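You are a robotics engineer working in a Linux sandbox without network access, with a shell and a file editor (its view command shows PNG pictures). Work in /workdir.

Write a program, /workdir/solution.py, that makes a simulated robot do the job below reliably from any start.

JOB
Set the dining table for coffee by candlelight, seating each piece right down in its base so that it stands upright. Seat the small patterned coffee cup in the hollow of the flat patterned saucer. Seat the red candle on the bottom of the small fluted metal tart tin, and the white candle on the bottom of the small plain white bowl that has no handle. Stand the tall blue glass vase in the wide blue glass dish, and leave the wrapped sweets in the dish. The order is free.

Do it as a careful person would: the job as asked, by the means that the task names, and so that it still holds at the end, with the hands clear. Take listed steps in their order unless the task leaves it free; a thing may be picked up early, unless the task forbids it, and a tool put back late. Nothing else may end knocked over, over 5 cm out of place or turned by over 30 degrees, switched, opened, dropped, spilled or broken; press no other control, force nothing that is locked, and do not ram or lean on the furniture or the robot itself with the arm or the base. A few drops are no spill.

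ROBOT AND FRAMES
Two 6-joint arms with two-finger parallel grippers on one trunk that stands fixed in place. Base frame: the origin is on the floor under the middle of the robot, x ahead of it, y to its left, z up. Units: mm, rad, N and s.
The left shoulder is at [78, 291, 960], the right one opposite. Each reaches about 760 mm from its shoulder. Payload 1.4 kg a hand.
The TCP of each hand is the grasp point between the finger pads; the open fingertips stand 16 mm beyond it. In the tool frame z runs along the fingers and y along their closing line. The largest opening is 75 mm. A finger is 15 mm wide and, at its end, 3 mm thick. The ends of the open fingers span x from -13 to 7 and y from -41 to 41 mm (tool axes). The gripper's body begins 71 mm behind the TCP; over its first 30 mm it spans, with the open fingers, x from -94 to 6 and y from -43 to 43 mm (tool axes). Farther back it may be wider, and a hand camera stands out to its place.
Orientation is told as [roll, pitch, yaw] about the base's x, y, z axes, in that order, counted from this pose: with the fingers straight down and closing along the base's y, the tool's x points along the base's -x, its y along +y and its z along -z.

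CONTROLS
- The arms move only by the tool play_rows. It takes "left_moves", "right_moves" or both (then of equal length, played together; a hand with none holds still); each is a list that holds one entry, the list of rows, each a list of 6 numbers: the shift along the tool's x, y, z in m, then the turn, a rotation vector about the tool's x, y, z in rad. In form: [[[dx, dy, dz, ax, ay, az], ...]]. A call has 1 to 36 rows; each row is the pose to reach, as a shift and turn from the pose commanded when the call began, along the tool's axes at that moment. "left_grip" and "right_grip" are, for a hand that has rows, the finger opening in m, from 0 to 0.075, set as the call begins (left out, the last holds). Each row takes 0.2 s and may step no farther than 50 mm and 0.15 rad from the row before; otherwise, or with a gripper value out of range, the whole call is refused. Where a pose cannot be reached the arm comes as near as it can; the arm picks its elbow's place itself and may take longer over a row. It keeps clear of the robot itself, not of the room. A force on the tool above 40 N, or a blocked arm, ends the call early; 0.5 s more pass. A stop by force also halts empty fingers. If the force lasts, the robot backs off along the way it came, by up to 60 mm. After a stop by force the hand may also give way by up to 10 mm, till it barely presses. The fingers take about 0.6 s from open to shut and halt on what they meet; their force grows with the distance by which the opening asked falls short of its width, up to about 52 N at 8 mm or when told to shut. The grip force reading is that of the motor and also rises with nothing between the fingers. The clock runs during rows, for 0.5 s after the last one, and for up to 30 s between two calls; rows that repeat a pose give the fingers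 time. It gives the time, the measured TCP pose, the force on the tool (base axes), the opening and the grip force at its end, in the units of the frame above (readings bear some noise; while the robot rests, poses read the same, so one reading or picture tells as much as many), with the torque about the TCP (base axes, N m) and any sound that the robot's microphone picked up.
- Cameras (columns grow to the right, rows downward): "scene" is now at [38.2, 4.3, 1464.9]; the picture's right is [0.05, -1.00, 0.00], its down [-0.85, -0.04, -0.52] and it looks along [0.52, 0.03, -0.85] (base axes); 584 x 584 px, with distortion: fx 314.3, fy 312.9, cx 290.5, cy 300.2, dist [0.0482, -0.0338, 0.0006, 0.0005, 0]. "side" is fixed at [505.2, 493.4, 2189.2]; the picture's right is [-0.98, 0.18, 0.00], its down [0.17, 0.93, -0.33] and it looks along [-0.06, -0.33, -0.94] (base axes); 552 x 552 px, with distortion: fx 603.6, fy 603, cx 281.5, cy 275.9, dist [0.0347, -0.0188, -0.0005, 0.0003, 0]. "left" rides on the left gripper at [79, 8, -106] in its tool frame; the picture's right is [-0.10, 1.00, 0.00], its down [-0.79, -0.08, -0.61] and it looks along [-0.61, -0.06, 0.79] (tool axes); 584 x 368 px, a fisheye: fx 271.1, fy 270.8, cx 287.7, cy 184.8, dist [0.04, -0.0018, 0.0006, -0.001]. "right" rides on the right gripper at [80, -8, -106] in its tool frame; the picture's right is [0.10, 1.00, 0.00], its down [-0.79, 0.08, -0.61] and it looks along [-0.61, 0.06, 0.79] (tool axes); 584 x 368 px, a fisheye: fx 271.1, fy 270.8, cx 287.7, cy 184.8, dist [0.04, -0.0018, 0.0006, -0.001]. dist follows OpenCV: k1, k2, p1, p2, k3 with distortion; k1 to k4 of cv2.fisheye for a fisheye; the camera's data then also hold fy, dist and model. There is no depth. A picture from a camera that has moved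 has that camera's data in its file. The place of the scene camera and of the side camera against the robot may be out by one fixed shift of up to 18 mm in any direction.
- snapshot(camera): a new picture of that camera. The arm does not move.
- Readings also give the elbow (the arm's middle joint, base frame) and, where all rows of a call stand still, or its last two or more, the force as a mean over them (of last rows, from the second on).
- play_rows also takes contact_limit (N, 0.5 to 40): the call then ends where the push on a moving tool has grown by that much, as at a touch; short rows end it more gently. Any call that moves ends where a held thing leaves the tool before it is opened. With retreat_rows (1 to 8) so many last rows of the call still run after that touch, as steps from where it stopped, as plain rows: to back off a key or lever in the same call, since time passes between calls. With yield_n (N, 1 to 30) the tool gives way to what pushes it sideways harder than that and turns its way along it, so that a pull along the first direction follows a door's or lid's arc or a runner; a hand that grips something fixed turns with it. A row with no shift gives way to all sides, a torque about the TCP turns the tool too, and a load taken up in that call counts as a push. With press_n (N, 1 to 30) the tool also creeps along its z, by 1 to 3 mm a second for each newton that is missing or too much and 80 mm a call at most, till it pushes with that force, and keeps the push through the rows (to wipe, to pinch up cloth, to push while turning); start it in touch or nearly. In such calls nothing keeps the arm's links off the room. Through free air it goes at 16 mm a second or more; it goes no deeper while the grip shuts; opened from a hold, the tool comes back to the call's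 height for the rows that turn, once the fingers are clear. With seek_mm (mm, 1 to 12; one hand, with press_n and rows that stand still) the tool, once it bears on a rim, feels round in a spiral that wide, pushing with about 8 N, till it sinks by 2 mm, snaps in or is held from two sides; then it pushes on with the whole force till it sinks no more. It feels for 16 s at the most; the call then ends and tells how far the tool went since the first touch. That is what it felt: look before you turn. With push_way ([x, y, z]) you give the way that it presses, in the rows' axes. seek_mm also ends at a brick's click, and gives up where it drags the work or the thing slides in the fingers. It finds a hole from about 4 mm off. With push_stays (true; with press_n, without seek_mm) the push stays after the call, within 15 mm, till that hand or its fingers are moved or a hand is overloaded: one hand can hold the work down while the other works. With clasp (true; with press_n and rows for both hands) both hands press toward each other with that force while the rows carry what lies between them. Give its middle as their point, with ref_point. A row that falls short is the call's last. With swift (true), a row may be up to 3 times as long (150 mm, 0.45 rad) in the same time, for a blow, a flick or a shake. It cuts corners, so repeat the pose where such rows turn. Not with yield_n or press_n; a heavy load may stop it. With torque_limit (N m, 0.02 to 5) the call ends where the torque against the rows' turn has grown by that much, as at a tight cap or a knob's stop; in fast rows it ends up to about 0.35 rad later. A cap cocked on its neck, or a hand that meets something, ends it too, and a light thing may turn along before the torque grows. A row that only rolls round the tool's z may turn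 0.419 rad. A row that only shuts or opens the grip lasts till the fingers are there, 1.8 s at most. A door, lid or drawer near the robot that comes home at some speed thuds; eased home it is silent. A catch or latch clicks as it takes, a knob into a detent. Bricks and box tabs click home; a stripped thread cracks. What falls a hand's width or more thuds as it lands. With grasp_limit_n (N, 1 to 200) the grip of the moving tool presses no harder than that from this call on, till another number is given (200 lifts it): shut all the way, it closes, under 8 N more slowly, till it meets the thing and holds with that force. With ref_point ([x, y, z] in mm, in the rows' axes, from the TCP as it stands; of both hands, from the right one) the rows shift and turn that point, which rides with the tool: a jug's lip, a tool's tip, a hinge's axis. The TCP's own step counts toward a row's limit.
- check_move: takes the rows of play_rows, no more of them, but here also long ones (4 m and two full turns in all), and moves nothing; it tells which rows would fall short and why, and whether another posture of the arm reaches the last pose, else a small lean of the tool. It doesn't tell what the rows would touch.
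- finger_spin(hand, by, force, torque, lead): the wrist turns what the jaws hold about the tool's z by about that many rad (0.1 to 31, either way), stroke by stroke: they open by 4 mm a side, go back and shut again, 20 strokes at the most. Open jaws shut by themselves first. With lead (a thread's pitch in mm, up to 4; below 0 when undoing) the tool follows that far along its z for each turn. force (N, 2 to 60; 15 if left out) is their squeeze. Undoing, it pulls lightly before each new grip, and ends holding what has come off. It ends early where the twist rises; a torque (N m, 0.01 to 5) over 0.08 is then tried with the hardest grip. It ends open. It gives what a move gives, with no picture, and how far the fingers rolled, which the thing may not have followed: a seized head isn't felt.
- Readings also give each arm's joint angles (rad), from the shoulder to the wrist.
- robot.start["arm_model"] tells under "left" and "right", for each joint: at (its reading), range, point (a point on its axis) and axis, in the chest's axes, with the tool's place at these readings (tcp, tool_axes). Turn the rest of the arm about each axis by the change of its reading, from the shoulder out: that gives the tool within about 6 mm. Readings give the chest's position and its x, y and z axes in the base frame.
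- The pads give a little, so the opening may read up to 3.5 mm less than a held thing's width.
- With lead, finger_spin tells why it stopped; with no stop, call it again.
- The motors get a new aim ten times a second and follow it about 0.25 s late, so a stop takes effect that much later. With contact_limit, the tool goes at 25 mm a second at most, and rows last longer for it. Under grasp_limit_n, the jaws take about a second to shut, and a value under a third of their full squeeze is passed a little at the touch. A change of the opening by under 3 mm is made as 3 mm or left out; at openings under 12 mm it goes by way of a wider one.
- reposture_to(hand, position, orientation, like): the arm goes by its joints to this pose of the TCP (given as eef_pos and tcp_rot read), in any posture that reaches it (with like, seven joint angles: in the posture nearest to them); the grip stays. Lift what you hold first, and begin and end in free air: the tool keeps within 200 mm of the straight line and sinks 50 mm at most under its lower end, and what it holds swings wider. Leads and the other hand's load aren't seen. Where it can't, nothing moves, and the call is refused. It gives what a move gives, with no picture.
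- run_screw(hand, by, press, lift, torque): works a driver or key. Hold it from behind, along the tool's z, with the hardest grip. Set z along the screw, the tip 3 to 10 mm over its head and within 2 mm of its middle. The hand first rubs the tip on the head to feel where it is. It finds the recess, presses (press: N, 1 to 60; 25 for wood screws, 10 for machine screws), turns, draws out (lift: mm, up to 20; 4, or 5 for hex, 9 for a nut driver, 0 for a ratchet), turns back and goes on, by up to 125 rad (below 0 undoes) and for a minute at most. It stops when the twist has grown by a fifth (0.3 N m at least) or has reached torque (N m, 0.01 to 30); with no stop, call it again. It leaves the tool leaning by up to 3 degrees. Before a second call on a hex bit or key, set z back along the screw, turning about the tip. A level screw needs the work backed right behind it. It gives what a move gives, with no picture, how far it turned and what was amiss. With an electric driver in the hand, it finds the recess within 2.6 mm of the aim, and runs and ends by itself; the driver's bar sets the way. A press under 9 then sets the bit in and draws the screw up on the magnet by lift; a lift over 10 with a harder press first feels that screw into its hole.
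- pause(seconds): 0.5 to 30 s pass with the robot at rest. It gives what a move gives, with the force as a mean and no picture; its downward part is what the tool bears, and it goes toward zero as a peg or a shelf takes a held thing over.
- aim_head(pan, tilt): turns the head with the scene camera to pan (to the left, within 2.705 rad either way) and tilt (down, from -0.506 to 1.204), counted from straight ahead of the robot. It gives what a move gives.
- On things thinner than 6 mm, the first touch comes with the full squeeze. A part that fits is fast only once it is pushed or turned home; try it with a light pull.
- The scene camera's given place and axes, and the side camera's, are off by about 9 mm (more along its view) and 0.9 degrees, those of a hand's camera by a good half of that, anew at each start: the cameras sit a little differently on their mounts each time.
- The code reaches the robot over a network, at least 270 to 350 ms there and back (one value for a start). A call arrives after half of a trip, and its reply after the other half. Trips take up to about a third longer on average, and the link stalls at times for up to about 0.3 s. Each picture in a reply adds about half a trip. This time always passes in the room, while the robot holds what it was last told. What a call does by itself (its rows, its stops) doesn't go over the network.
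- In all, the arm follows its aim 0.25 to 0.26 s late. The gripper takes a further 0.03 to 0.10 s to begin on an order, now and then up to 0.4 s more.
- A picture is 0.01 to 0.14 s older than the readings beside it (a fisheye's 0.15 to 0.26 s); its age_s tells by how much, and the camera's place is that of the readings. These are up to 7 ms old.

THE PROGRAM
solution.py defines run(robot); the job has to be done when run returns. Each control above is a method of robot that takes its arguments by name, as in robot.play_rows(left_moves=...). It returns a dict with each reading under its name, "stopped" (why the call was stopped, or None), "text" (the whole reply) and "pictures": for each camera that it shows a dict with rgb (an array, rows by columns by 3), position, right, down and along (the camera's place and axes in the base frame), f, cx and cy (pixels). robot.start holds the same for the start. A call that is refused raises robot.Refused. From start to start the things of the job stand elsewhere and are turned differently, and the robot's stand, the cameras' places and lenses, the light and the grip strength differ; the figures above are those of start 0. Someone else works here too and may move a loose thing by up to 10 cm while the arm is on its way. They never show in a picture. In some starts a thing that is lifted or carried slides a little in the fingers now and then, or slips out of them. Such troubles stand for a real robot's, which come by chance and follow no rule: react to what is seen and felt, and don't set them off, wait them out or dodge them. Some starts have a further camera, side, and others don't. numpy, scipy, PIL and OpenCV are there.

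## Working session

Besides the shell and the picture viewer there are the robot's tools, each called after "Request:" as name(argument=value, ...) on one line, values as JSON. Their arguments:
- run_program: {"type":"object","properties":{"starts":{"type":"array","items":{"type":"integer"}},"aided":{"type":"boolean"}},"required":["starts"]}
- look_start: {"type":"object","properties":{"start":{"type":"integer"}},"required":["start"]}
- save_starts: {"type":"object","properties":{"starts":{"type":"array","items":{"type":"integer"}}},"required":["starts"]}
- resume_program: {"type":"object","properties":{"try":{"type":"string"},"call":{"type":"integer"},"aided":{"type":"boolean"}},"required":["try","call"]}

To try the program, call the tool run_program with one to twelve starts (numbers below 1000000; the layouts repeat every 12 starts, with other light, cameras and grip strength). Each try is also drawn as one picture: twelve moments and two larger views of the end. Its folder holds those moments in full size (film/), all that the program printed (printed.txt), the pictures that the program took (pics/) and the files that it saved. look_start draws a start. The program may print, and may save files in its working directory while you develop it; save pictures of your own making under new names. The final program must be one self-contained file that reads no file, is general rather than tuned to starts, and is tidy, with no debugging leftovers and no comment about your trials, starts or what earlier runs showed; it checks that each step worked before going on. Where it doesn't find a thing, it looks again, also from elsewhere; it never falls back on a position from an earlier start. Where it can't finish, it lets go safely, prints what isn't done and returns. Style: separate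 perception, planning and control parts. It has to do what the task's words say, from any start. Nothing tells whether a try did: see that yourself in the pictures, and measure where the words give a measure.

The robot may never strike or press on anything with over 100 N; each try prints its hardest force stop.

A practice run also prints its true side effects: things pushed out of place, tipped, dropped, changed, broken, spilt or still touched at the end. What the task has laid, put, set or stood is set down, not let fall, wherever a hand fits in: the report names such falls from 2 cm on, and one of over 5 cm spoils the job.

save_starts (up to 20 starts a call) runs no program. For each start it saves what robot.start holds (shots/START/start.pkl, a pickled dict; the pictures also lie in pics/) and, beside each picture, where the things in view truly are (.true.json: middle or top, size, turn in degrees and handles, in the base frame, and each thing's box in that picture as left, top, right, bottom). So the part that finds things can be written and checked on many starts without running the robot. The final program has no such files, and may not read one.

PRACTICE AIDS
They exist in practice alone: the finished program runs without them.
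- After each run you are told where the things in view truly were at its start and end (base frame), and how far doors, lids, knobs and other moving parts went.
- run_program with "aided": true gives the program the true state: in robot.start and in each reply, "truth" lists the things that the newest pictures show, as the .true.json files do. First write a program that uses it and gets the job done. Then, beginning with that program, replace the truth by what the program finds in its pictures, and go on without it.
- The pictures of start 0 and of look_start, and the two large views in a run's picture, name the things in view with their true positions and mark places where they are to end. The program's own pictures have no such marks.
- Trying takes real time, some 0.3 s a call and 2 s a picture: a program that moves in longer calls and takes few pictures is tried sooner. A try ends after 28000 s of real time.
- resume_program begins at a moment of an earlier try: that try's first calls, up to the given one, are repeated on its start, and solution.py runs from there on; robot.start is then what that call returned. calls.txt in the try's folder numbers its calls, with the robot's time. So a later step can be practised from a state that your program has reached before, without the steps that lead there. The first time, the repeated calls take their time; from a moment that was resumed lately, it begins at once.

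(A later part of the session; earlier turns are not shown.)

Request:
run_program(starts=[32,35,36,37,38,39,40,41,42,43,45,47], aided=true)

```text
start 32: the program ran to its end; ended at 233 s after 117 calls; force stops 0; side effects: none; picture: runs/011_start32/film.png
truly, at the start (base frame, mm): votive candle middle [581.0, -442.0, 839.0], turned 15.0 degrees; grounds cup top [656.0, -345.0, 825.0], turned 93.0 degrees; coffee cup middle [558.0, -229.0, 843.0], turned 177.0 degrees; coffee saucer top [513.0, -339.0, 822.0], turned 87.0 degrees; votive candle middle [590.0, 445.0, 839.0], turned 63.0 degrees; tart tin top [509.0, 283.0, 820.0], turned -85.0 degrees; blue glass vase middle [735.0, 389.0, 931.0], turned 72.0 degrees; blue dish top [690.0, 0.0, 822.0], turned -90.0 degrees; coffee saucer middle [513.0, -339.0, 825.0], turned 87.0 degrees; tart tin middle [509.0, 283.0, 830.0], turned -85.0 degrees; wrapped sweet middle [621.0, 2.0, 829.0], turned -92.0 degrees; wrapped sweet middle [634.0, 40.0, 829.0], turned -126.0 degrees
truly, at the end (base frame, mm): votive candle middle [657.0, -344.0, 848.0], turned 26.0 degrees; grounds cup top [656.0, -345.0, 825.0], turned 93.0 degrees; coffee cup middle [503.0, -336.0, 849.0], turned 163.0 degrees; coffee saucer top [513.0, -339.0, 822.0], turned 87.0 degrees; votive candle middle [509.0, 282.0, 843.0], turned 44.0 degrees; tart tin top [510.0, 283.0, 820.0], turned -85.0 degrees; blue glass vase middle [694.0, -4.0, 937.0], turned 38.0 degrees; blue dish top [690.0, 0.0, 822.0], turned -90.0 degrees; coffee saucer middle [513.0, -339.0, 825.0], turned 87.0 degrees; tart tin middle [510.0, 283.0, 829.0], turned -85.0 degrees
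The vase is seated in the dish.
The red candle is seated in the tin.
The white candle is seated in the bowl.
The cup is seated in the saucer.
calls 118 cpu 36 real 931

start 35: the program ran to its end; ended at 233 s after 118 calls; force stops 0; side effects: none; picture: runs/011_start35/film.png
truly, at the start (base frame, mm): votive candle middle [411.0, -499.0, 839.0], turned 121.0 degrees; grounds cup top [653.0, -227.0, 825.0], turned 49.0 degrees; coffee cup middle [470.0, -160.0, 843.0], turned -90.0 degrees; coffee saucer top [446.0, -285.0, 822.0], turned 86.0 degrees; votive candle middle [502.0, 423.0, 839.0], turned 129.0 degrees; tart tin top [473.0, 325.0, 820.0], turned -6.0 degrees; blue glass vase middle [664.0, 427.0, 931.0], turned -78.0 degrees; blue dish top [640.0, 50.0, 822.0], turned -90.0 degrees; coffee saucer middle [446.0, -285.0, 825.0], turned 86.0 degrees; tart tin middle [473.0, 325.0, 830.0], turned -6.0 degrees; wrapped sweet middle [571.0, 52.0, 829.0], turned -92.0 degrees; wrapped sweet middle [584.0, 90.0, 829.0], turned -126.0 degrees; wrapped sweet middle [616.0, 115.0, 829.0], turned -160.0 degrees; blue glass dish middle [640.0, 50.0, 846.0], turned -90.0 degrees
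truly, at the end (base frame, mm): votive candle middle [656.0, -226.0, 848.0], turned 158.0 degrees; grounds cup top [653.0, -227.0, 825.0], turned 49.0 degrees; coffee cup middle [438.0, -290.0, 849.0], turned -151.0 degrees; coffee saucer top [446.0, -285.0, 822.0], turned 86.0 degrees; votive candle middle [473.0, 324.0, 843.0], turned 116.0 degrees; tart tin top [474.0, 325.0, 820.0], turned -6.0 degrees; blue glass vase middle [646.0, 50.0, 937.0], turned -114.0 degrees; blue dish top [640.0, 50.0, 822.0], turned -90.0 degrees; tart tin middle [474.0, 325.0, 829.0], turned -6.0 degrees; coffee saucer middle [446.0, -285.0, 825.0], turned 86.0 degrees
The vase is seated in the dish.
The red candle is seated in the tin.
The white candle is seated in the bowl.
The cup is seated in the saucer.
calls 119 cpu 35 real 931

start 36: the program ran to its end; ended at 232 s after 116 calls; force stops 0; side effects: none; picture: runs/011_start36/film.png
truly, at the start (base frame, mm): votive candle middle [518.0, -375.0, 839.0], turned 74.0 degrees; grounds cup top [627.0, -339.0, 825.0], turned 157.0 degrees; coffee cup middle [470.0, -160.0, 843.0], turned -90.0 degrees; coffee saucer top [490.0, -280.0, 822.0], turned -90.0 degrees; votive candle middle [488.0, 400.0, 839.0], turned 100.0 degrees; tart tin top [470.0, 300.0, 820.0], turned -90.0 degrees; blue glass vase middle [636.0, 422.0, 931.0], turned 76.0 degrees; blue dish top [640.0, 50.0, 822.0], turned -90.0 degrees; tart tin middle [470.0, 300.0, 830.0], turned -90.0 degrees; coffee saucer middle [490.0, -280.0, 825.0], turned -90.0 degrees; wrapped sweet middle [584.0, 90.0, 829.0], turned -126.0 degrees; wrapped sweet middle [616.0, 115.0, 829.0], turned -160.0 degrees; wrapped sweet middle [571.0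, 52.0, 829.0], turned -92.0 degrees; grounds cup middle [627.0, -339.0, 835.0], turned 157.0 degrees
truly, at the end (base frame, mm): votive candle middle [626.0, -339.0, 848.0], turned 89.0 degrees; grounds cup top [627.0, -339.0, 825.0], turned 157.0 degrees; coffee cup middle [481.0, -285.0, 849.0], turned -150.0 degrees; coffee saucer top [490.0, -280.0, 822.0], turned -90.0 degrees; votive candle middle [470.0, 300.0, 843.0], turned 86.0 degrees; tart tin top [471.0, 300.0, 820.0], turned -90.0 degrees; blue glass vase middle [641.0, 50.0, 937.0], turned 50.0 degrees; blue dish top [640.0, 50.0, 822.0], turned -90.0 degrees; tart tin middle [471.0, 300.0, 829.0], turned -90.0 degrees; coffee saucer middle [490.0, -280.0, 825.0], turned -90.0 degrees
The vase is seated in the dish.
The red candle is seated in the tin.
The white candle is seated in the bowl.
The cup is seated in the saucer.
calls 117 cpu 34 real 885

start 37: the program ran to its end; ended at 226 s after 115 calls; force stops 0; side effects: none; picture: runs/011_start37/film.png
truly, at the start (base frame, mm): votive candle middle [420.0, -479.0, 839.0], turned -171.0 degrees; grounds cup top [646.0, -195.0, 825.0], turned 169.0 degrees; coffee cup middle [483.0, -234.0, 843.0], turned 124.0 degrees; coffee saucer top [522.0, -368.0, 822.0], turned -79.0 degrees; votive candle middle [577.0, 460.0, 839.0], turned -27.0 degrees; tart tin top [531.0, 334.0, 820.0], turned 78.0 degrees; blue glass vase middle [681.0, 333.0, 931.0], turned 148.0 degrees; blue dish top [640.0, 50.0, 822.0], turned -90.0 degrees; coffee saucer middle [522.0, -368.0, 825.0], turned -79.0 degrees; wrapped sweet middle [571.0, 52.0, 829.0], turned -92.0 degrees; wrapped sweet middle [584.0, 90.0, 829.0], turned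 -126.0 degrees; wrapped sweet middle [616.0, 115.0, 829.0], turned -160.0 degrees; tart tin middle [531.0, 334.0, 830.0], turned 78.0 degrees; blue glass dish middle [640.0, 50.0, 846.0], turned -90.0 degrees
truly, at the end (base frame, mm): votive candle middle [647.0, -195.0, 848.0], turned -143.0 degrees; grounds cup top [646.0, -195.0, 825.0], turned 169.0 degrees; coffee cup middle [516.0, -362.0, 849.0], turned 137.0 degrees; coffee saucer top [522.0, -368.0, 822.0], turned -79.0 degrees; votive candle middle [533.0, 332.0, 843.0], turned -40.0 degrees; tart tin top [532.0, 332.0, 820.0], turned 81.0 degrees; blue glass vase middle [640.0, 53.0, 937.0], turned 122.0 degrees; blue dish top [640.0, 50.0, 822.0], turned -90.0 degrees; coffee saucer middle [522.0, -368.0, 825.0], turned -79.0 degrees; tart tin middle [532.0, 332.0, 829.0], turned 81.0 degrees
The vase is seated in the dish.
The red candle is seated in the tin.
The white candle is seated in the bowl.
The cup is seated in the saucer.
calls 116 cpu 35 real 907

start 38: the program ran to its end; ended at 251 s after 122 calls; force stops 0; side effects: none; picture: runs/011_start38/film.png
truly, at the start (base frame, mm): votive candle middle [543.0, -413.0, 839.0], turned -41.0 degrees; grounds cup top [622.0, -275.0, 825.0], turned 88.0 degrees; coffee cup middle [459.0, -129.0, 843.0], turned 2.0 degrees; coffee saucer top [456.0, -283.0, 822.0], turned 96.0 degrees; votive candle middle [465.0, 460.0, 839.0], turned -31.0 degrees; tart tin top [536.0, 344.0, 820.0], turned 96.0 degrees; blue glass vase middle [612.0, 498.0, 931.0], turned 50.0 degrees; blue dish top [723.0, 39.0, 822.0], turned 90.0 degrees; coffee saucer middle [456.0, -283.0, 825.0], turned 96.0 degrees; tart tin middle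 [536.0, 344.0, 830.0], turned 96.0 degrees; grounds cup middle [622.0, -275.0, 835.0], turned 88.0 degrees
truly, at the end (base frame, mm): votive candle middle [621.0, -274.0, 848.0], turned -16.0 degrees; grounds cup top [622.0, -275.0, 825.0], turned 88.0 degrees; coffee cup middle [467.0, -287.0, 849.0], turned -19.0 degrees; coffee saucer top [456.0, -283.0, 822.0], turned 96.0 degrees; votive candle middle [538.0, 342.0, 843.0], turned -47.0 degrees; tart tin top [537.0, 344.0, 820.0], turned 96.0 degrees; blue glass vase middle [725.0, 39.0, 937.0], turned -1.0 degrees; blue dish top [723.0, 39.0, 822.0], turned 90.0 degrees; coffee saucer middle [456.0, -283.0, 825.0], turned 96.0 degrees; tart tin middle [537.0, 344.0, 829.0], turned 96.0 degrees
[72] white candle: it has been moved
The vase is seated in the dish.
The red candle is seated in the tin.
The white candle is seated in the bowl.
The cup is seated in the saucer.
calls 123 cpu 39 real 999

start 39: the program ran to its end; ended at 292 s after 142 calls; force stops 0; side effects: none; picture: runs/011_start39/film.png
truly, at the start (base frame, mm): votive candle middle [501.0, -536.0, 839.0], turned 66.0 degrees; grounds cup top [641.0, -306.0, 825.0], turned -15.0 degrees; coffee cup middle [485.0, -276.0, 843.0], turned 4.0 degrees; coffee saucer top [423.0, -403.0, 822.0], turned -85.0 degrees; votive candle middle [486.0, 419.0, 839.0], turned 127.0 degrees; tart tin top [495.0, 218.0, 820.0], turned 58.0 degrees; blue glass vase middle [691.0, 270.0, 931.0], turned 61.0 degrees; blue dish top [772.0, -60.0, 822.0], turned -180.0 degrees; tart tin middle [495.0, 218.0, 830.0], turned 58.0 degrees; coffee saucer middle [423.0, -403.0, 825.0], turned -85.0 degrees
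truly, at the end (base frame, mm): votive candle middle [643.0, -306.0, 848.0], turned 103.0 degrees; grounds cup top [641.0, -306.0, 825.0], turned -15.0 degrees; coffee cup middle [437.0, -407.0, 849.0], turned -16.0 degrees; coffee saucer top [423.0, -403.0, 822.0], turned -85.0 degrees; votive candle middle [496.0, 217.0, 843.0], turned 100.0 degrees; tart tin top [495.0, 218.0, 820.0], turned 58.0 degrees; blue glass vase middle [770.0, -59.0, 937.0], turned 14.0 degrees; blue dish top [772.0, -60.0, 822.0], turned -180.0 degrees; coffee saucer middle [423.0, -403.0, 825.0], turned -85.0 degrees; tart tin middle [495.0, 218.0, 829.0], turned 58.0 degrees
The vase is seated in the dish.
The red candle is seated in the tin.
The white candle is seated in the bowl.
The cup is seated in the saucer.
calls 143 cpu 46 real 1441

start 40: the program ran to its end; ended at 305 s after 147 calls; force stops 0; side effects: grounds cup was pushed out of place; picture: runs/011_start40/film.png
truly, at the start (base frame, mm): votive candle middle [549.0, -409.0, 839.0], turned -94.0 degrees; grounds cup top [737.0, -174.0, 825.0], turned -168.0 degrees; coffee cup middle [441.0, -11.0, 843.0], turned 170.0 degrees; coffee saucer top [506.0, -237.0, 822.0], turned -94.0 degrees; votive candle middle [505.0, 509.0, 839.0], turned -112.0 degrees; tart tin top [463.0, 326.0, 820.0], turned -6.0 degrees; blue glass vase middle [636.0, 512.0, 931.0], turned -43.0 degrees; blue dish top [731.0, 121.0, 822.0], turned -101.0 degrees; tart tin middle [463.0, 326.0, 830.0], turned -6.0 degrees; coffee saucer middle [506.0, -237.0, 825.0], turned -94.0 degrees; wrapped sweet middle [664.0, 136.0, 829.0], turned -103.0 degrees; wrapped sweet middle [684.0, 171.0, 829.0], turned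 -137.0 degrees
truly, at the end (base frame, mm): votive candle middle [717.0, -106.0, 848.0], turned -41.0 degrees; grounds cup top [716.0, -111.0, 825.0], turned -147.0 degrees; coffee cup middle [498.0, -231.0, 849.0], turned 155.0 degrees; coffee saucer top [506.0, -237.0, 822.0], turned -94.0 degrees; votive candle middle [464.0, 326.0, 843.0], turned -134.0 degrees; tart tin top [464.0, 326.0, 820.0], turned -6.0 degrees; blue glass vase middle [729.0, 124.0, 937.0], turned -80.0 degrees; blue dish top [731.0, 121.0, 822.0], turned -101.0 degrees; tart tin middle [464.0, 326.0, 829.0], turned -6.0 degrees; coffee saucer middle [506.0, -237.0, 825.0], turned -94.0 degrees
[77] white candle: it has slipped out of the fingers
[101] white candle: the bowl is not to be seen
[144] white candle: no hand can take it to its base
[145] white candle: no hand can take it to its base
[146] white candle: no hand can take it to its base
[147] white candle: no hand can take it to its base
The vase is seated in the dish.
The red candle is seated in the tin.
The white candle is NOT seated in the bowl.
The cup is seated in the saucer.
calls 148 cpu 57 real 1166

start 41: the program ran to its end; ended at 229 s after 117 calls; force stops 0; side effects: none; picture: runs/011_start41/film.png
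truly, at the start (base frame, mm): votive candle middle [595.0, -465.0, 839.0], turned -177.0 degrees; grounds cup top [737.0, -300.0, 825.0], turned -167.0 degrees; coffee cup middle [467.0, -277.0, 843.0], turned 11.0 degrees; coffee saucer top [484.0, -395.0, 822.0], turned 177.0 degrees; votive candle middle [482.0, 389.0, 839.0], turned -22.0 degrees; tart tin top [491.0, 208.0, 820.0], turned 92.0 degrees; blue glass vase middle [689.0, 229.0, 931.0], turned -153.0 degrees; blue dish top [640.0, -50.0, 822.0], turned -90.0 degrees; tart tin middle [491.0, 208.0, 830.0], turned 92.0 degrees; coffee saucer middle [484.0, -395.0, 825.0], turned 177.0 degrees
truly, at the end (base frame, mm): votive candle middle [737.0, -298.0, 848.0], turned 180.0 degrees; grounds cup top [737.0, -300.0, 825.0], turned -167.0 degrees; coffee cup middle [496.0, -396.0, 849.0], turned -4.0 degrees; coffee saucer top [484.0, -395.0, 822.0], turned 177.0 degrees; votive candle middle [493.0, 205.0, 843.0], turned -55.0 degrees; tart tin top [492.0, 208.0, 820.0], turned 92.0 degrees; blue glass vase middle [641.0, -50.0, 937.0], turned -178.0 degrees; blue dish top [640.0, -50.0, 822.0], turned -90.0 degrees; coffee saucer middle [484.0, -395.0, 825.0], turned 177.0 degrees; tart tin middle [492.0, 208.0, 829.0], turned 92.0 degrees
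The vase is seated in the dish.
The red candle is seated in the tin.
The white candle is seated in the bowl.
The cup is seated in the saucer.
calls 118 cpu 35 real 900

start 42: the program ran to its end; ended at 273 s after 127 calls; force stops 0; side effects: none; picture: runs/011_start42/film.png
truly, at the start (base frame, mm): votive candle middle [474.0, -526.0, 839.0], turned -148.0 degrees; grounds cup top [701.0, -262.0, 825.0], turned 113.0 degrees; coffee cup middle [470.0, -160.0, 843.0], turned -90.0 degrees; coffee saucer top [540.0, -331.0, 822.0], turned -79.0 degrees; votive candle middle [583.0, 487.0, 839.0], turned -55.0 degrees; tart tin top [506.0, 361.0, 820.0], turned -115.0 degrees; blue glass vase middle [723.0, 318.0, 931.0], turned -166.0 degrees; blue dish top [640.0, 50.0, 822.0], turned -90.0 degrees; tart tin middle [506.0, 361.0, 830.0], turned -115.0 degrees; wrapped sweet middle [571.0, 52.0, 829.0], turned -92.0 degrees; wrapped sweet middle [584.0, 90.0, 829.0], turned -126.0 degrees; coffee saucer middle [540.0, -331.0, 825.0], turned -79.0 degrees; wrapped sweet middle [616.0, 115.0, 829.0], turned -160.0 degrees; blue glass dish middle [640.0, 50.0, 846.0], turned -90.0 degrees; wrapped sweet middle [675.0, 110.0, 829.0], turned 150.0 degrees
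truly, at the end (base frame, mm): votive candle middle [701.0, -262.0, 848.0], turned -115.0 degrees; grounds cup top [701.0, -262.0, 825.0], turned 113.0 degrees; coffee cup middle [533.0, -335.0, 849.0], turned -157.0 degrees; coffee saucer top [540.0, -331.0, 822.0], turned -79.0 degrees; votive candle middle [508.0, 361.0, 843.0], turned -68.0 degrees; tart tin top [507.0, 361.0, 820.0], turned -115.0 degrees; blue glass vase middle [642.0, 49.0, 937.0], turned 169.0 degrees; blue dish top [640.0, 50.0, 822.0], turned -90.0 degrees; tart tin middle [507.0, 361.0, 829.0], turned -115.0 degrees; coffee saucer middle [540.0, -331.0, 825.0], turned -79.0 degrees
[12] vase: it is no longer where it was
[16] vase: it is no longer where it was
The vase is seated in the dish.
The red candle is seated in the tin.
The white candle is seated in the bowl.
The cup is seated in the saucer.
calls 128 cpu 39 real 1077

start 43: the program ran to its end; ended at 239 s after 121 calls; force stops 0; side effects: none; picture: runs/011_start43/film.png
truly, at the start (base frame, mm): votive candle middle [538.0, -423.0, 839.0], turned -6.0 degrees; grounds cup top [721.0, -204.0, 825.0], turned -126.0 degrees; coffee cup middle [470.0, -160.0, 843.0], turned -90.0 degrees; coffee saucer top [457.0, -304.0, 822.0], turned -125.0 degrees; votive candle middle [488.0, 385.0, 839.0], turned 1.0 degrees; tart tin top [470.0, 300.0, 820.0], turned -90.0 degrees; blue glass vase middle [657.0, 398.0, 931.0], turned 142.0 degrees; blue dish top [640.0, 50.0, 822.0], turned -90.0 degrees; tart tin middle [470.0, 300.0, 830.0], turned -90.0 degrees; coffee saucer middle [457.0, -304.0, 825.0], turned -125.0 degrees; wrapped sweet middle [571.0, 52.0, 829.0], turned -92.0 degrees;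 wrapped sweet middle [584.0, 90.0, 829.0], turned -126.0 degrees; wrapped sweet middle [616.0, 115.0, 829.0], turned -160.0 degrees; blue glass dish middle [640.0, 50.0, 846.0], turned -90.0 degrees; wrapped sweet middle [675.0, 110.0, 829.0], turned 150.0 degrees
truly, at the end (base frame, mm): votive candle middle [726.0, -202.0, 848.0], turned 23.0 degrees; grounds cup top [721.0, -204.0, 825.0], turned -126.0 degrees; coffee cup middle [448.0, -308.0, 849.0], turned -158.0 degrees; coffee saucer top [457.0, -304.0, 822.0], turned -125.0 degrees; votive candle middle [471.0, 300.0, 843.0], turned -31.0 degrees; tart tin top [471.0, 300.0, 820.0], turned -90.0 degrees; blue glass vase middle [644.0, 50.0, 937.0], turned 99.0 degrees; blue dish top [640.0, 50.0, 822.0], turned -90.0 degrees; coffee saucer middle [457.0, -304.0, 825.0], turned -125.0 degrees; tart tin middle [471.0, 300.0, 829.0], turned -90.0 degrees
[92] white candle: no hand can take it to its base
[118] white candle: no hand can take it to its base
[119] white candle: no hand can take it to its base
[120] white candle: no hand can take it to its base
[121] white candle: no hand can take it to its base
The vase is seated in the dish.
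The red candle is seated in the tin.
The white candle is NOT seated in the bowl.
The cup is seated in the saucer.
calls 122 cpu 42 real 970

start 45: the program ran to its end; ended at 237 s after 125 calls; force stops 0; side effects: none; picture: runs/011_start45/film.png
truly, at the start (base frame, mm): votive candle middle [501.0, -493.0, 839.0], turned -130.0 degrees; grounds cup top [742.0, -268.0, 825.0], turned 97.0 degrees; coffee cup middle [494.0, -180.0, 843.0], turned -7.0 degrees; coffee saucer top [592.0, -304.0, 822.0], turned 91.0 degrees; votive candle middle [492.0, 391.0, 839.0], turned 9.0 degrees; tart tin top [459.0, 314.0, 820.0], turned 177.0 degrees; blue glass vase middle [626.0, 378.0, 931.0], turned -55.0 degrees; blue dish top [640.0, 50.0, 822.0], turned -90.0 degrees; tart tin middle [459.0, 314.0, 830.0], turned 177.0 degrees; wrapped sweet middle [571.0, 52.0, 829.0], turned -92.0 degrees; wrapped sweet middle [584.0, 90.0, 829.0], turned -126.0 degrees; wrapped sweet middle [616.0, 115.0, 829.0], turned -160.0 degrees; coffee saucer middle [592.0, -304.0, 825.0], turned 91.0 degrees; blue glass dish middle [640.0, 50.0, 846.0], turned -90.0 degrees
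truly, at the end (base frame, mm): votive candle middle [745.0, -267.0, 848.0], turned -102.0 degrees; grounds cup top [742.0, -268.0, 825.0], turned 97.0 degrees; coffee cup middle [601.0, -307.0, 849.0], turned -23.0 degrees; coffee saucer top [592.0, -304.0, 822.0], turned 91.0 degrees; votive candle middle [461.0, 312.0, 843.0], turned -12.0 degrees; tart tin top [461.0, 313.0, 820.0], turned 176.0 degrees; blue glass vase middle [642.0, 49.0, 937.0], turned -99.0 degrees; blue dish top [640.0, 50.0, 822.0], turned -90.0 degrees; tart tin middle [461.0, 313.0, 829.0], turned 176.0 degrees; coffee saucer middle [592.0, -304.0, 825.0], turned 91.0 degrees
The vase is seated in the dish.
The red candle is seated in the tin.
The white candle is seated in the bowl.
The cup is seated in the saucer.
calls 126 cpu 38 real 975

start 47: the program ran to its end; ended at 241 s after 120 calls; force stops 0; side effects: none; picture: runs/011_start47/film.png
truly, at the start (base frame, mm): votive candle middle [411.0, -499.0, 839.0], turned 121.0 degrees; grounds cup top [653.0, -227.0, 825.0], turned 49.0 degrees; coffee cup middle [470.0, -160.0, 843.0], turned -90.0 degrees; coffee saucer top [446.0, -285.0, 822.0], turned 86.0 degrees; votive candle middle [502.0, 423.0, 839.0], turned 129.0 degrees; tart tin top [473.0, 325.0, 820.0], turned -6.0 degrees; blue glass vase middle [664.0, 427.0, 931.0], turned -78.0 degrees; blue dish top [640.0, 50.0, 822.0], turned -90.0 degrees; coffee saucer middle [446.0, -285.0, 825.0], turned 86.0 degrees; wrapped sweet middle [571.0, 52.0, 829.0], turned -92.0 degrees; tart tin middle [473.0, 325.0, 830.0], turned -6.0 degrees; wrapped sweet middle [584.0, 91.0, 829.0], turned -126.0 degrees; wrapped sweet middle [616.0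, 115.0, 829.0], turned -160.0 degrees; blue glass dish middle [640.0, 50.0, 846.0], turned -90.0 degrees
truly, at the end (base frame, mm): votive candle middle [653.0, -225.0, 848.0], turned 154.0 degrees; grounds cup top [653.0, -227.0, 825.0], turned 49.0 degrees; coffee cup middle [438.0, -290.0, 849.0], turned -150.0 degrees; coffee saucer top [446.0, -285.0, 822.0], turned 86.0 degrees; votive candle middle [472.0, 324.0, 843.0], turned 116.0 degrees; tart tin top [473.0, 325.0, 820.0], turned -6.0 degrees; blue glass vase middle [642.0, 53.0, 937.0], turned -113.0 degrees; blue dish top [640.0, 50.0, 822.0], turned -90.0 degrees; tart tin middle [473.0, 325.0, 829.0], turned -6.0 degrees; coffee saucer middle [446.0, -285.0, 825.0], turned 86.0 degrees
[66] white candle: it has been moved
The vase is seated in the dish.
The red candle is seated in the tin.
The white candle is seated in the bowl.
The cup is seated in the saucer.
calls 121 cpu 38 real 983
```

```bash
cd /workdir/dev; export OMP_NUM_THREADS=1; python3 replay.py 011_start40 66 106 73 75 77 89 91 93 95 97 99  | cut -c1-190
```

```text
66 r  to[ 527. -403.  934.] err[-1.4 -0.4  1.5] w74.9 F[-2. -1.  1.]
67 look r Dbw whit[ 559.1 -407.8  816. ] 
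68 r  to[ 551. -406.  896.] err[ 0.9 -0.2  1.7] w74.9 F[-6. -0.  1.]
69 look r bw whit[ 559.6 -408.5  816. ] 
70 r  to[ 560. -408.  854.] err[-0.6 -0.7 -0.5] w74.9 F[-5.  2.  2.]
71 look r bw whit[ 558.6 -408.1  816. ] 
73 look r b held[ 558.4 -406.2  815.5] l0.1 in[36.1 -0.1 16.3] | TRUE  candle [550, -407, 839] t0
74 r  to[ 562. -407.  876.] err[-1.8 -0.2 -5. ] w38.2 F[-4.  2. -2.]
75 look r b held[ 556.8 -406.5  831.6] l0.5 in[36.1 -0.1 16.3] | TRUE  candle [548, -407, 855] t1
76 r  to[ 749. -171.  904.] err[-147.4 -170.6  -19.6] w5.5 F[1. 0. 0.]
white candle: it has slipped out of the fingers
78 r  to[ 594. -340.  926.] err[-1.1  0.5 -4.4] w74.6 F[-0. -1. -2.]
79 r  to[ 567. -338.  965.] err[1.5 0.4 2.8] w74.6 F[ 6. -1. -1.]
80 r  to[ 240. -480. 1030.] err[-0.5  2.5 -1.9] w74.6 F[-2.  4. -2.]
81 look s Dbcrstvw | TRUE  candle [577, -375, 839] t0
82 r  to[ 553. -369.  934.] err[0.9 0.7 3.5] w74.6 F[-1. -1.  1.]
83 look r Dbw whit[ 587.7 -372.9  816.1] 
84 r  to[ 580. -372.  896.] err[ 0.7  0.4 -0.3] w74.6 F[-8.  0.  1.]
85 look r Dbw whit[ 588.  -372.9  816.1] 
86 r  to[ 588. -373.  854.] err[ 0.3 -0.8  0.6] w74.6 F[-7.  1.  3.]
87 look r Dbw whit[ 586.5 -372.3  816.1] 
89 look r Db held[ 585.8 -372.9  815. ] l0.1 in[38.8  0.1 16.3] 
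90 r  to[ 591. -374.  878.] err[ 0.6 -0.6  0.4] w37.9 F[ 1.  1. -3.]
91 look r Db held[ 585.6 -374.3  835.1] l0.2 in[38.8  0.1 16.3] | TRUE  candle [578, -375, 859] t0
92 r  to[ 749. -170.  907.] err[ 0.1 -2.5  3.7] w37.9 F[-4.  0.  1.]
93 look r Dbv bowl[ 745.5 -170.2  816.1] held[ 742.4 -171.2  863.3] l0.6 in[38.8  0.1 16.3] | TRUE  candle [733, -175, 888] t1
94 r  to[ 751. -169.  877.] err[-1.3  0.6 -4.2] w37.9 F[1. 0. 2.]
95 r  to[ 751. -169.  877.] err[ 1.6 -0.3 -0.1] w37.9 F[-1.  0. -2.]
96 r  to[ 751. -169.  877.] err[ 1.  -0.8  1.6] w37.9 F[ 9.  2. -0.]
97 look r Dbv bowl[ 746.4 -170.7  816. ] held[ 747.2 -171.8  836.1] l0.5 in[38.8  0.1 16.3] | TRUE  candle [738, -174, 860] t1
98 r T to[ 752. -170.  861.] err[ 1.4 -0.7  3.9] w37.9 F[-3. -1.  2.]
99 look r  bowl[ 746.4 -170.5  816. ] held[ 748.4 -171.1  822.3] l0.7 in[38.8  0.1 16.3] | TRUE  candle [740, -174, 848] t1 nds cup [737, -174, 834] t0
100 look s Dcrstv bowl[ 746.4 -170.5  816. ] held[ 748.4 -171.1  822.3] l0.7 in[38.8  0.1 16.3] | TRUE  candle [740, -175, 848] t1
white candle: the bowl is not to be seen
101 r  to[724. -97. 875.] err[-0.1 -3.1 -7.8] w37.9 F[-4. -2.  0.]
102 look r  held[ 720.2 -103.5  825.1] l0.7 in[38.8  0.1 16.3] | TRUE  candle [712, -111, 849] t1 nds cup [714, -116, 835] t0
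103 r T to[724. -97. 852.] err[ 3.2  1.5 14.7] w37.9 F[ 4. -0.  2.]
104 look r  held[724.8 -98.5 823.8] l1.7 in[38.8  0.1 16.3] | TRUE  candle [716, -106, 848] t1 nds cup [715, -111, 835] t0
106 r  to[ 723. -102.  909.] err[  6.4   4.8 -42. ] w50.9 F[-3. -1. -1.]
end
```

View /workdir/view/a.png

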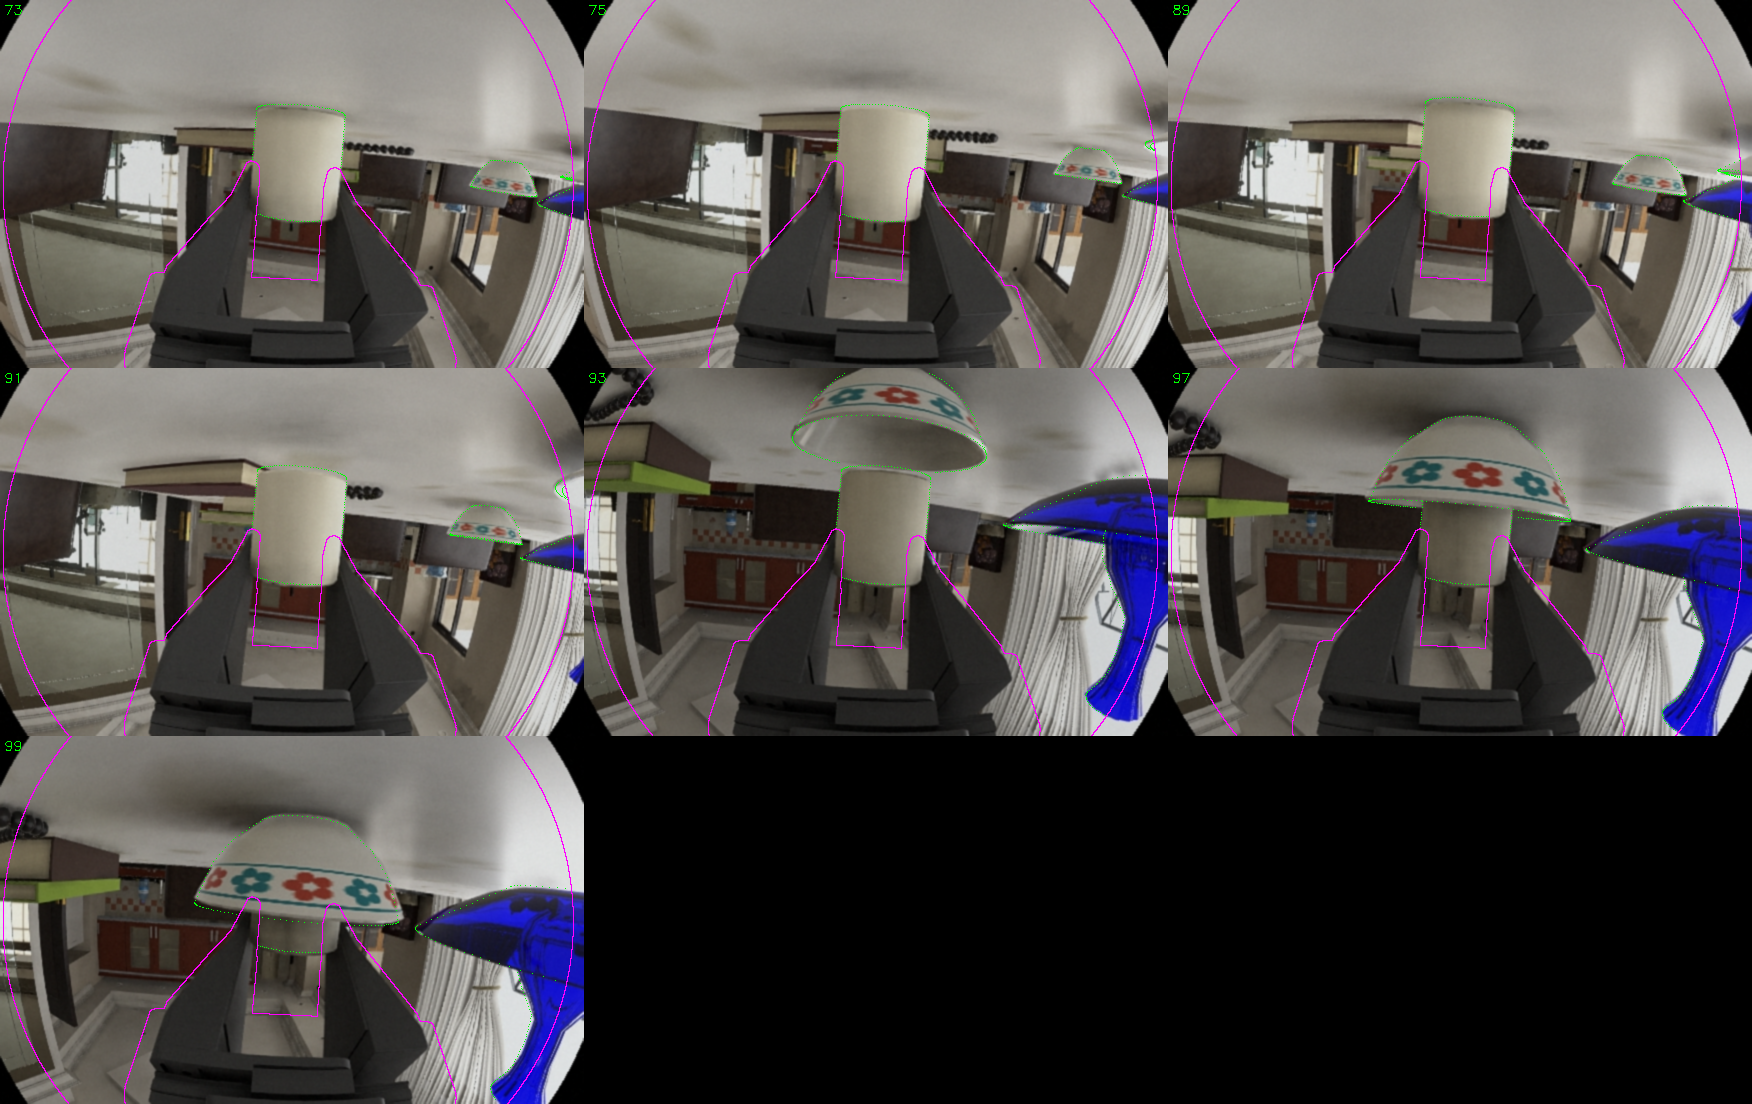

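```bash
cd /workdir/dev; export OMP_NUM_THREADS=1; python3 replay.py 011_start43 70 92 > /tmp/a & python3 replay.py 011_start42 8 22 11 12 15 19 21 > /tmp/b; wait; cut -c1-190 /tmp/a /tmp/b
```

```text
70 look r bw whit[ 520.5 -433.2  816. ] 
72 look r b held[ 520.7 -433.9  815.7] l0.1 in[27.7  0.1 21.3] 
73 r  to[ 522. -434.  872.] err[ 0.2 -0.9  2.1] w38.1 F[-0.  1. -6.]
74 look r b held[ 520.3 -434.   837.3] l0.4 in[27.7  0.1 21.3] | TRUE  candle [538, -423, 860] t0
75 r  to[ 707. -216.  900.] err[ 0.2 -2.4  0.3] w37.8 F[-11.  -2.  -2.]
76 look r Db bowl[ 705.8 -215.5  816. ] held[ 706.2 -219.9  862.8] l0.6 in[32.   0.1 24.9] | TRUE  candle [719, -209, 888] t7
77 r  to[ 707. -215.  876.] err[-0.  -2.1 -5.6] w37.8 F[-14.  -2.  -2.]
78 r  to[ 707. -215.  876.] err[ 1.1 -1.1  1.3] w37.8 F[-0. -2. -2.]
79 r  to[ 707. -215.  876.] err[-0.2  0.2 -0.2] w37.8 F[11.  2. -0.]
80 look r Db bowl[ 706.2 -215.2  816. ] held[ 705.1 -215.6  832.9] l0.3 in[32.   0.1 24.9] | TRUE  candle [718, -205, 858] t7
81 r T to[ 707. -215.  860.] err[1.1 0.5 4. ] w37.8 F[-2. -1.  2.]
82 look r Db bowl[ 706.1 -214.8  816.1] held[ 708.  -213.1  824.9] l0.7 in[32.   0.1 24.9] | TRUE  candle [721, -203, 850] t7 nds cup [721, -204, 834] t0
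85 r  to[ 702. -215.  914.] err[3.7 0.6 2.5] w50.9 F[-1. -0. -3.]
86 look r Dbw whit[ 709.1 -213.4  825.3] | TRUE  candle [726, -202, 848] t0
87 r  to[ 676. -219.  952.] err[-0.3  0.4  2.5] w50.9 F[8. 1. 1.]
88 look r Dbw whit[ 709.3 -214.1  825.4] 
90 r  to[ 240. -480. 1030.] err[ 3.3 -0.6 -0. ] w74.9 F[-1.  2. -3.]
91 look s Dbcrstvw 
white candle: no hand can take it to its base
92 look s Dbcrstvw 
92 r  to[ 438. -188.  935.] err[-195.4 -292.5   94.8] w74.9 F0
end
8 look r Dbcsvw 
9 r  to[ 240. -480. 1030.] err[-2.2  0.2 -1.2] w74.9 F[-4.  5. -5.]
10 l  to[ 528.  318. 1004.] err[ 0.5 -0.3 -0.2] w74.9 F[-4.  1.  1.]
11 look l  vase[718.  325.7 816.1] 
vase: it is no longer where it was
12 l  to[ 240.  480. 1030.] err[-0.1  0.4 -2.5] w74.9 F[-3. -5. -5.]
13 look s Dbcrstvw 
14 l  to[ 528.  318. 1004.] err[ 1.  -2.2  5. ] w74.9 F[-4. -0.  1.]
15 look l  vase[717.5 325.8 816.1] 
vase: it is no longer where it was
16 l  to[ 240.  480. 1030.] err[-0.1 -1.  -1.8] w74.9 F[-2. -2. -2.]
17 look s Dbcrstvw 
18 l  to[544. 482. 930.] err[-1.9  2.7  2.4] w74.9 F[-11.  -3.  -2.]
19 look l rtv red [574.6 491.9 815.9] 
20 l  to[567. 489. 892.] err[4.5 3.5 2.6] w74.9 F[6. 2. 2.]
21 l  to[567. 489. 892.] err[-6.  -2.9 -7.9] w74.9 F[11.  5.  0.]
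22 l  to[567. 489. 892.] err[-0.9  0.3 -1.1] w74.9 F[-10.  -3.  -2.]
end
```

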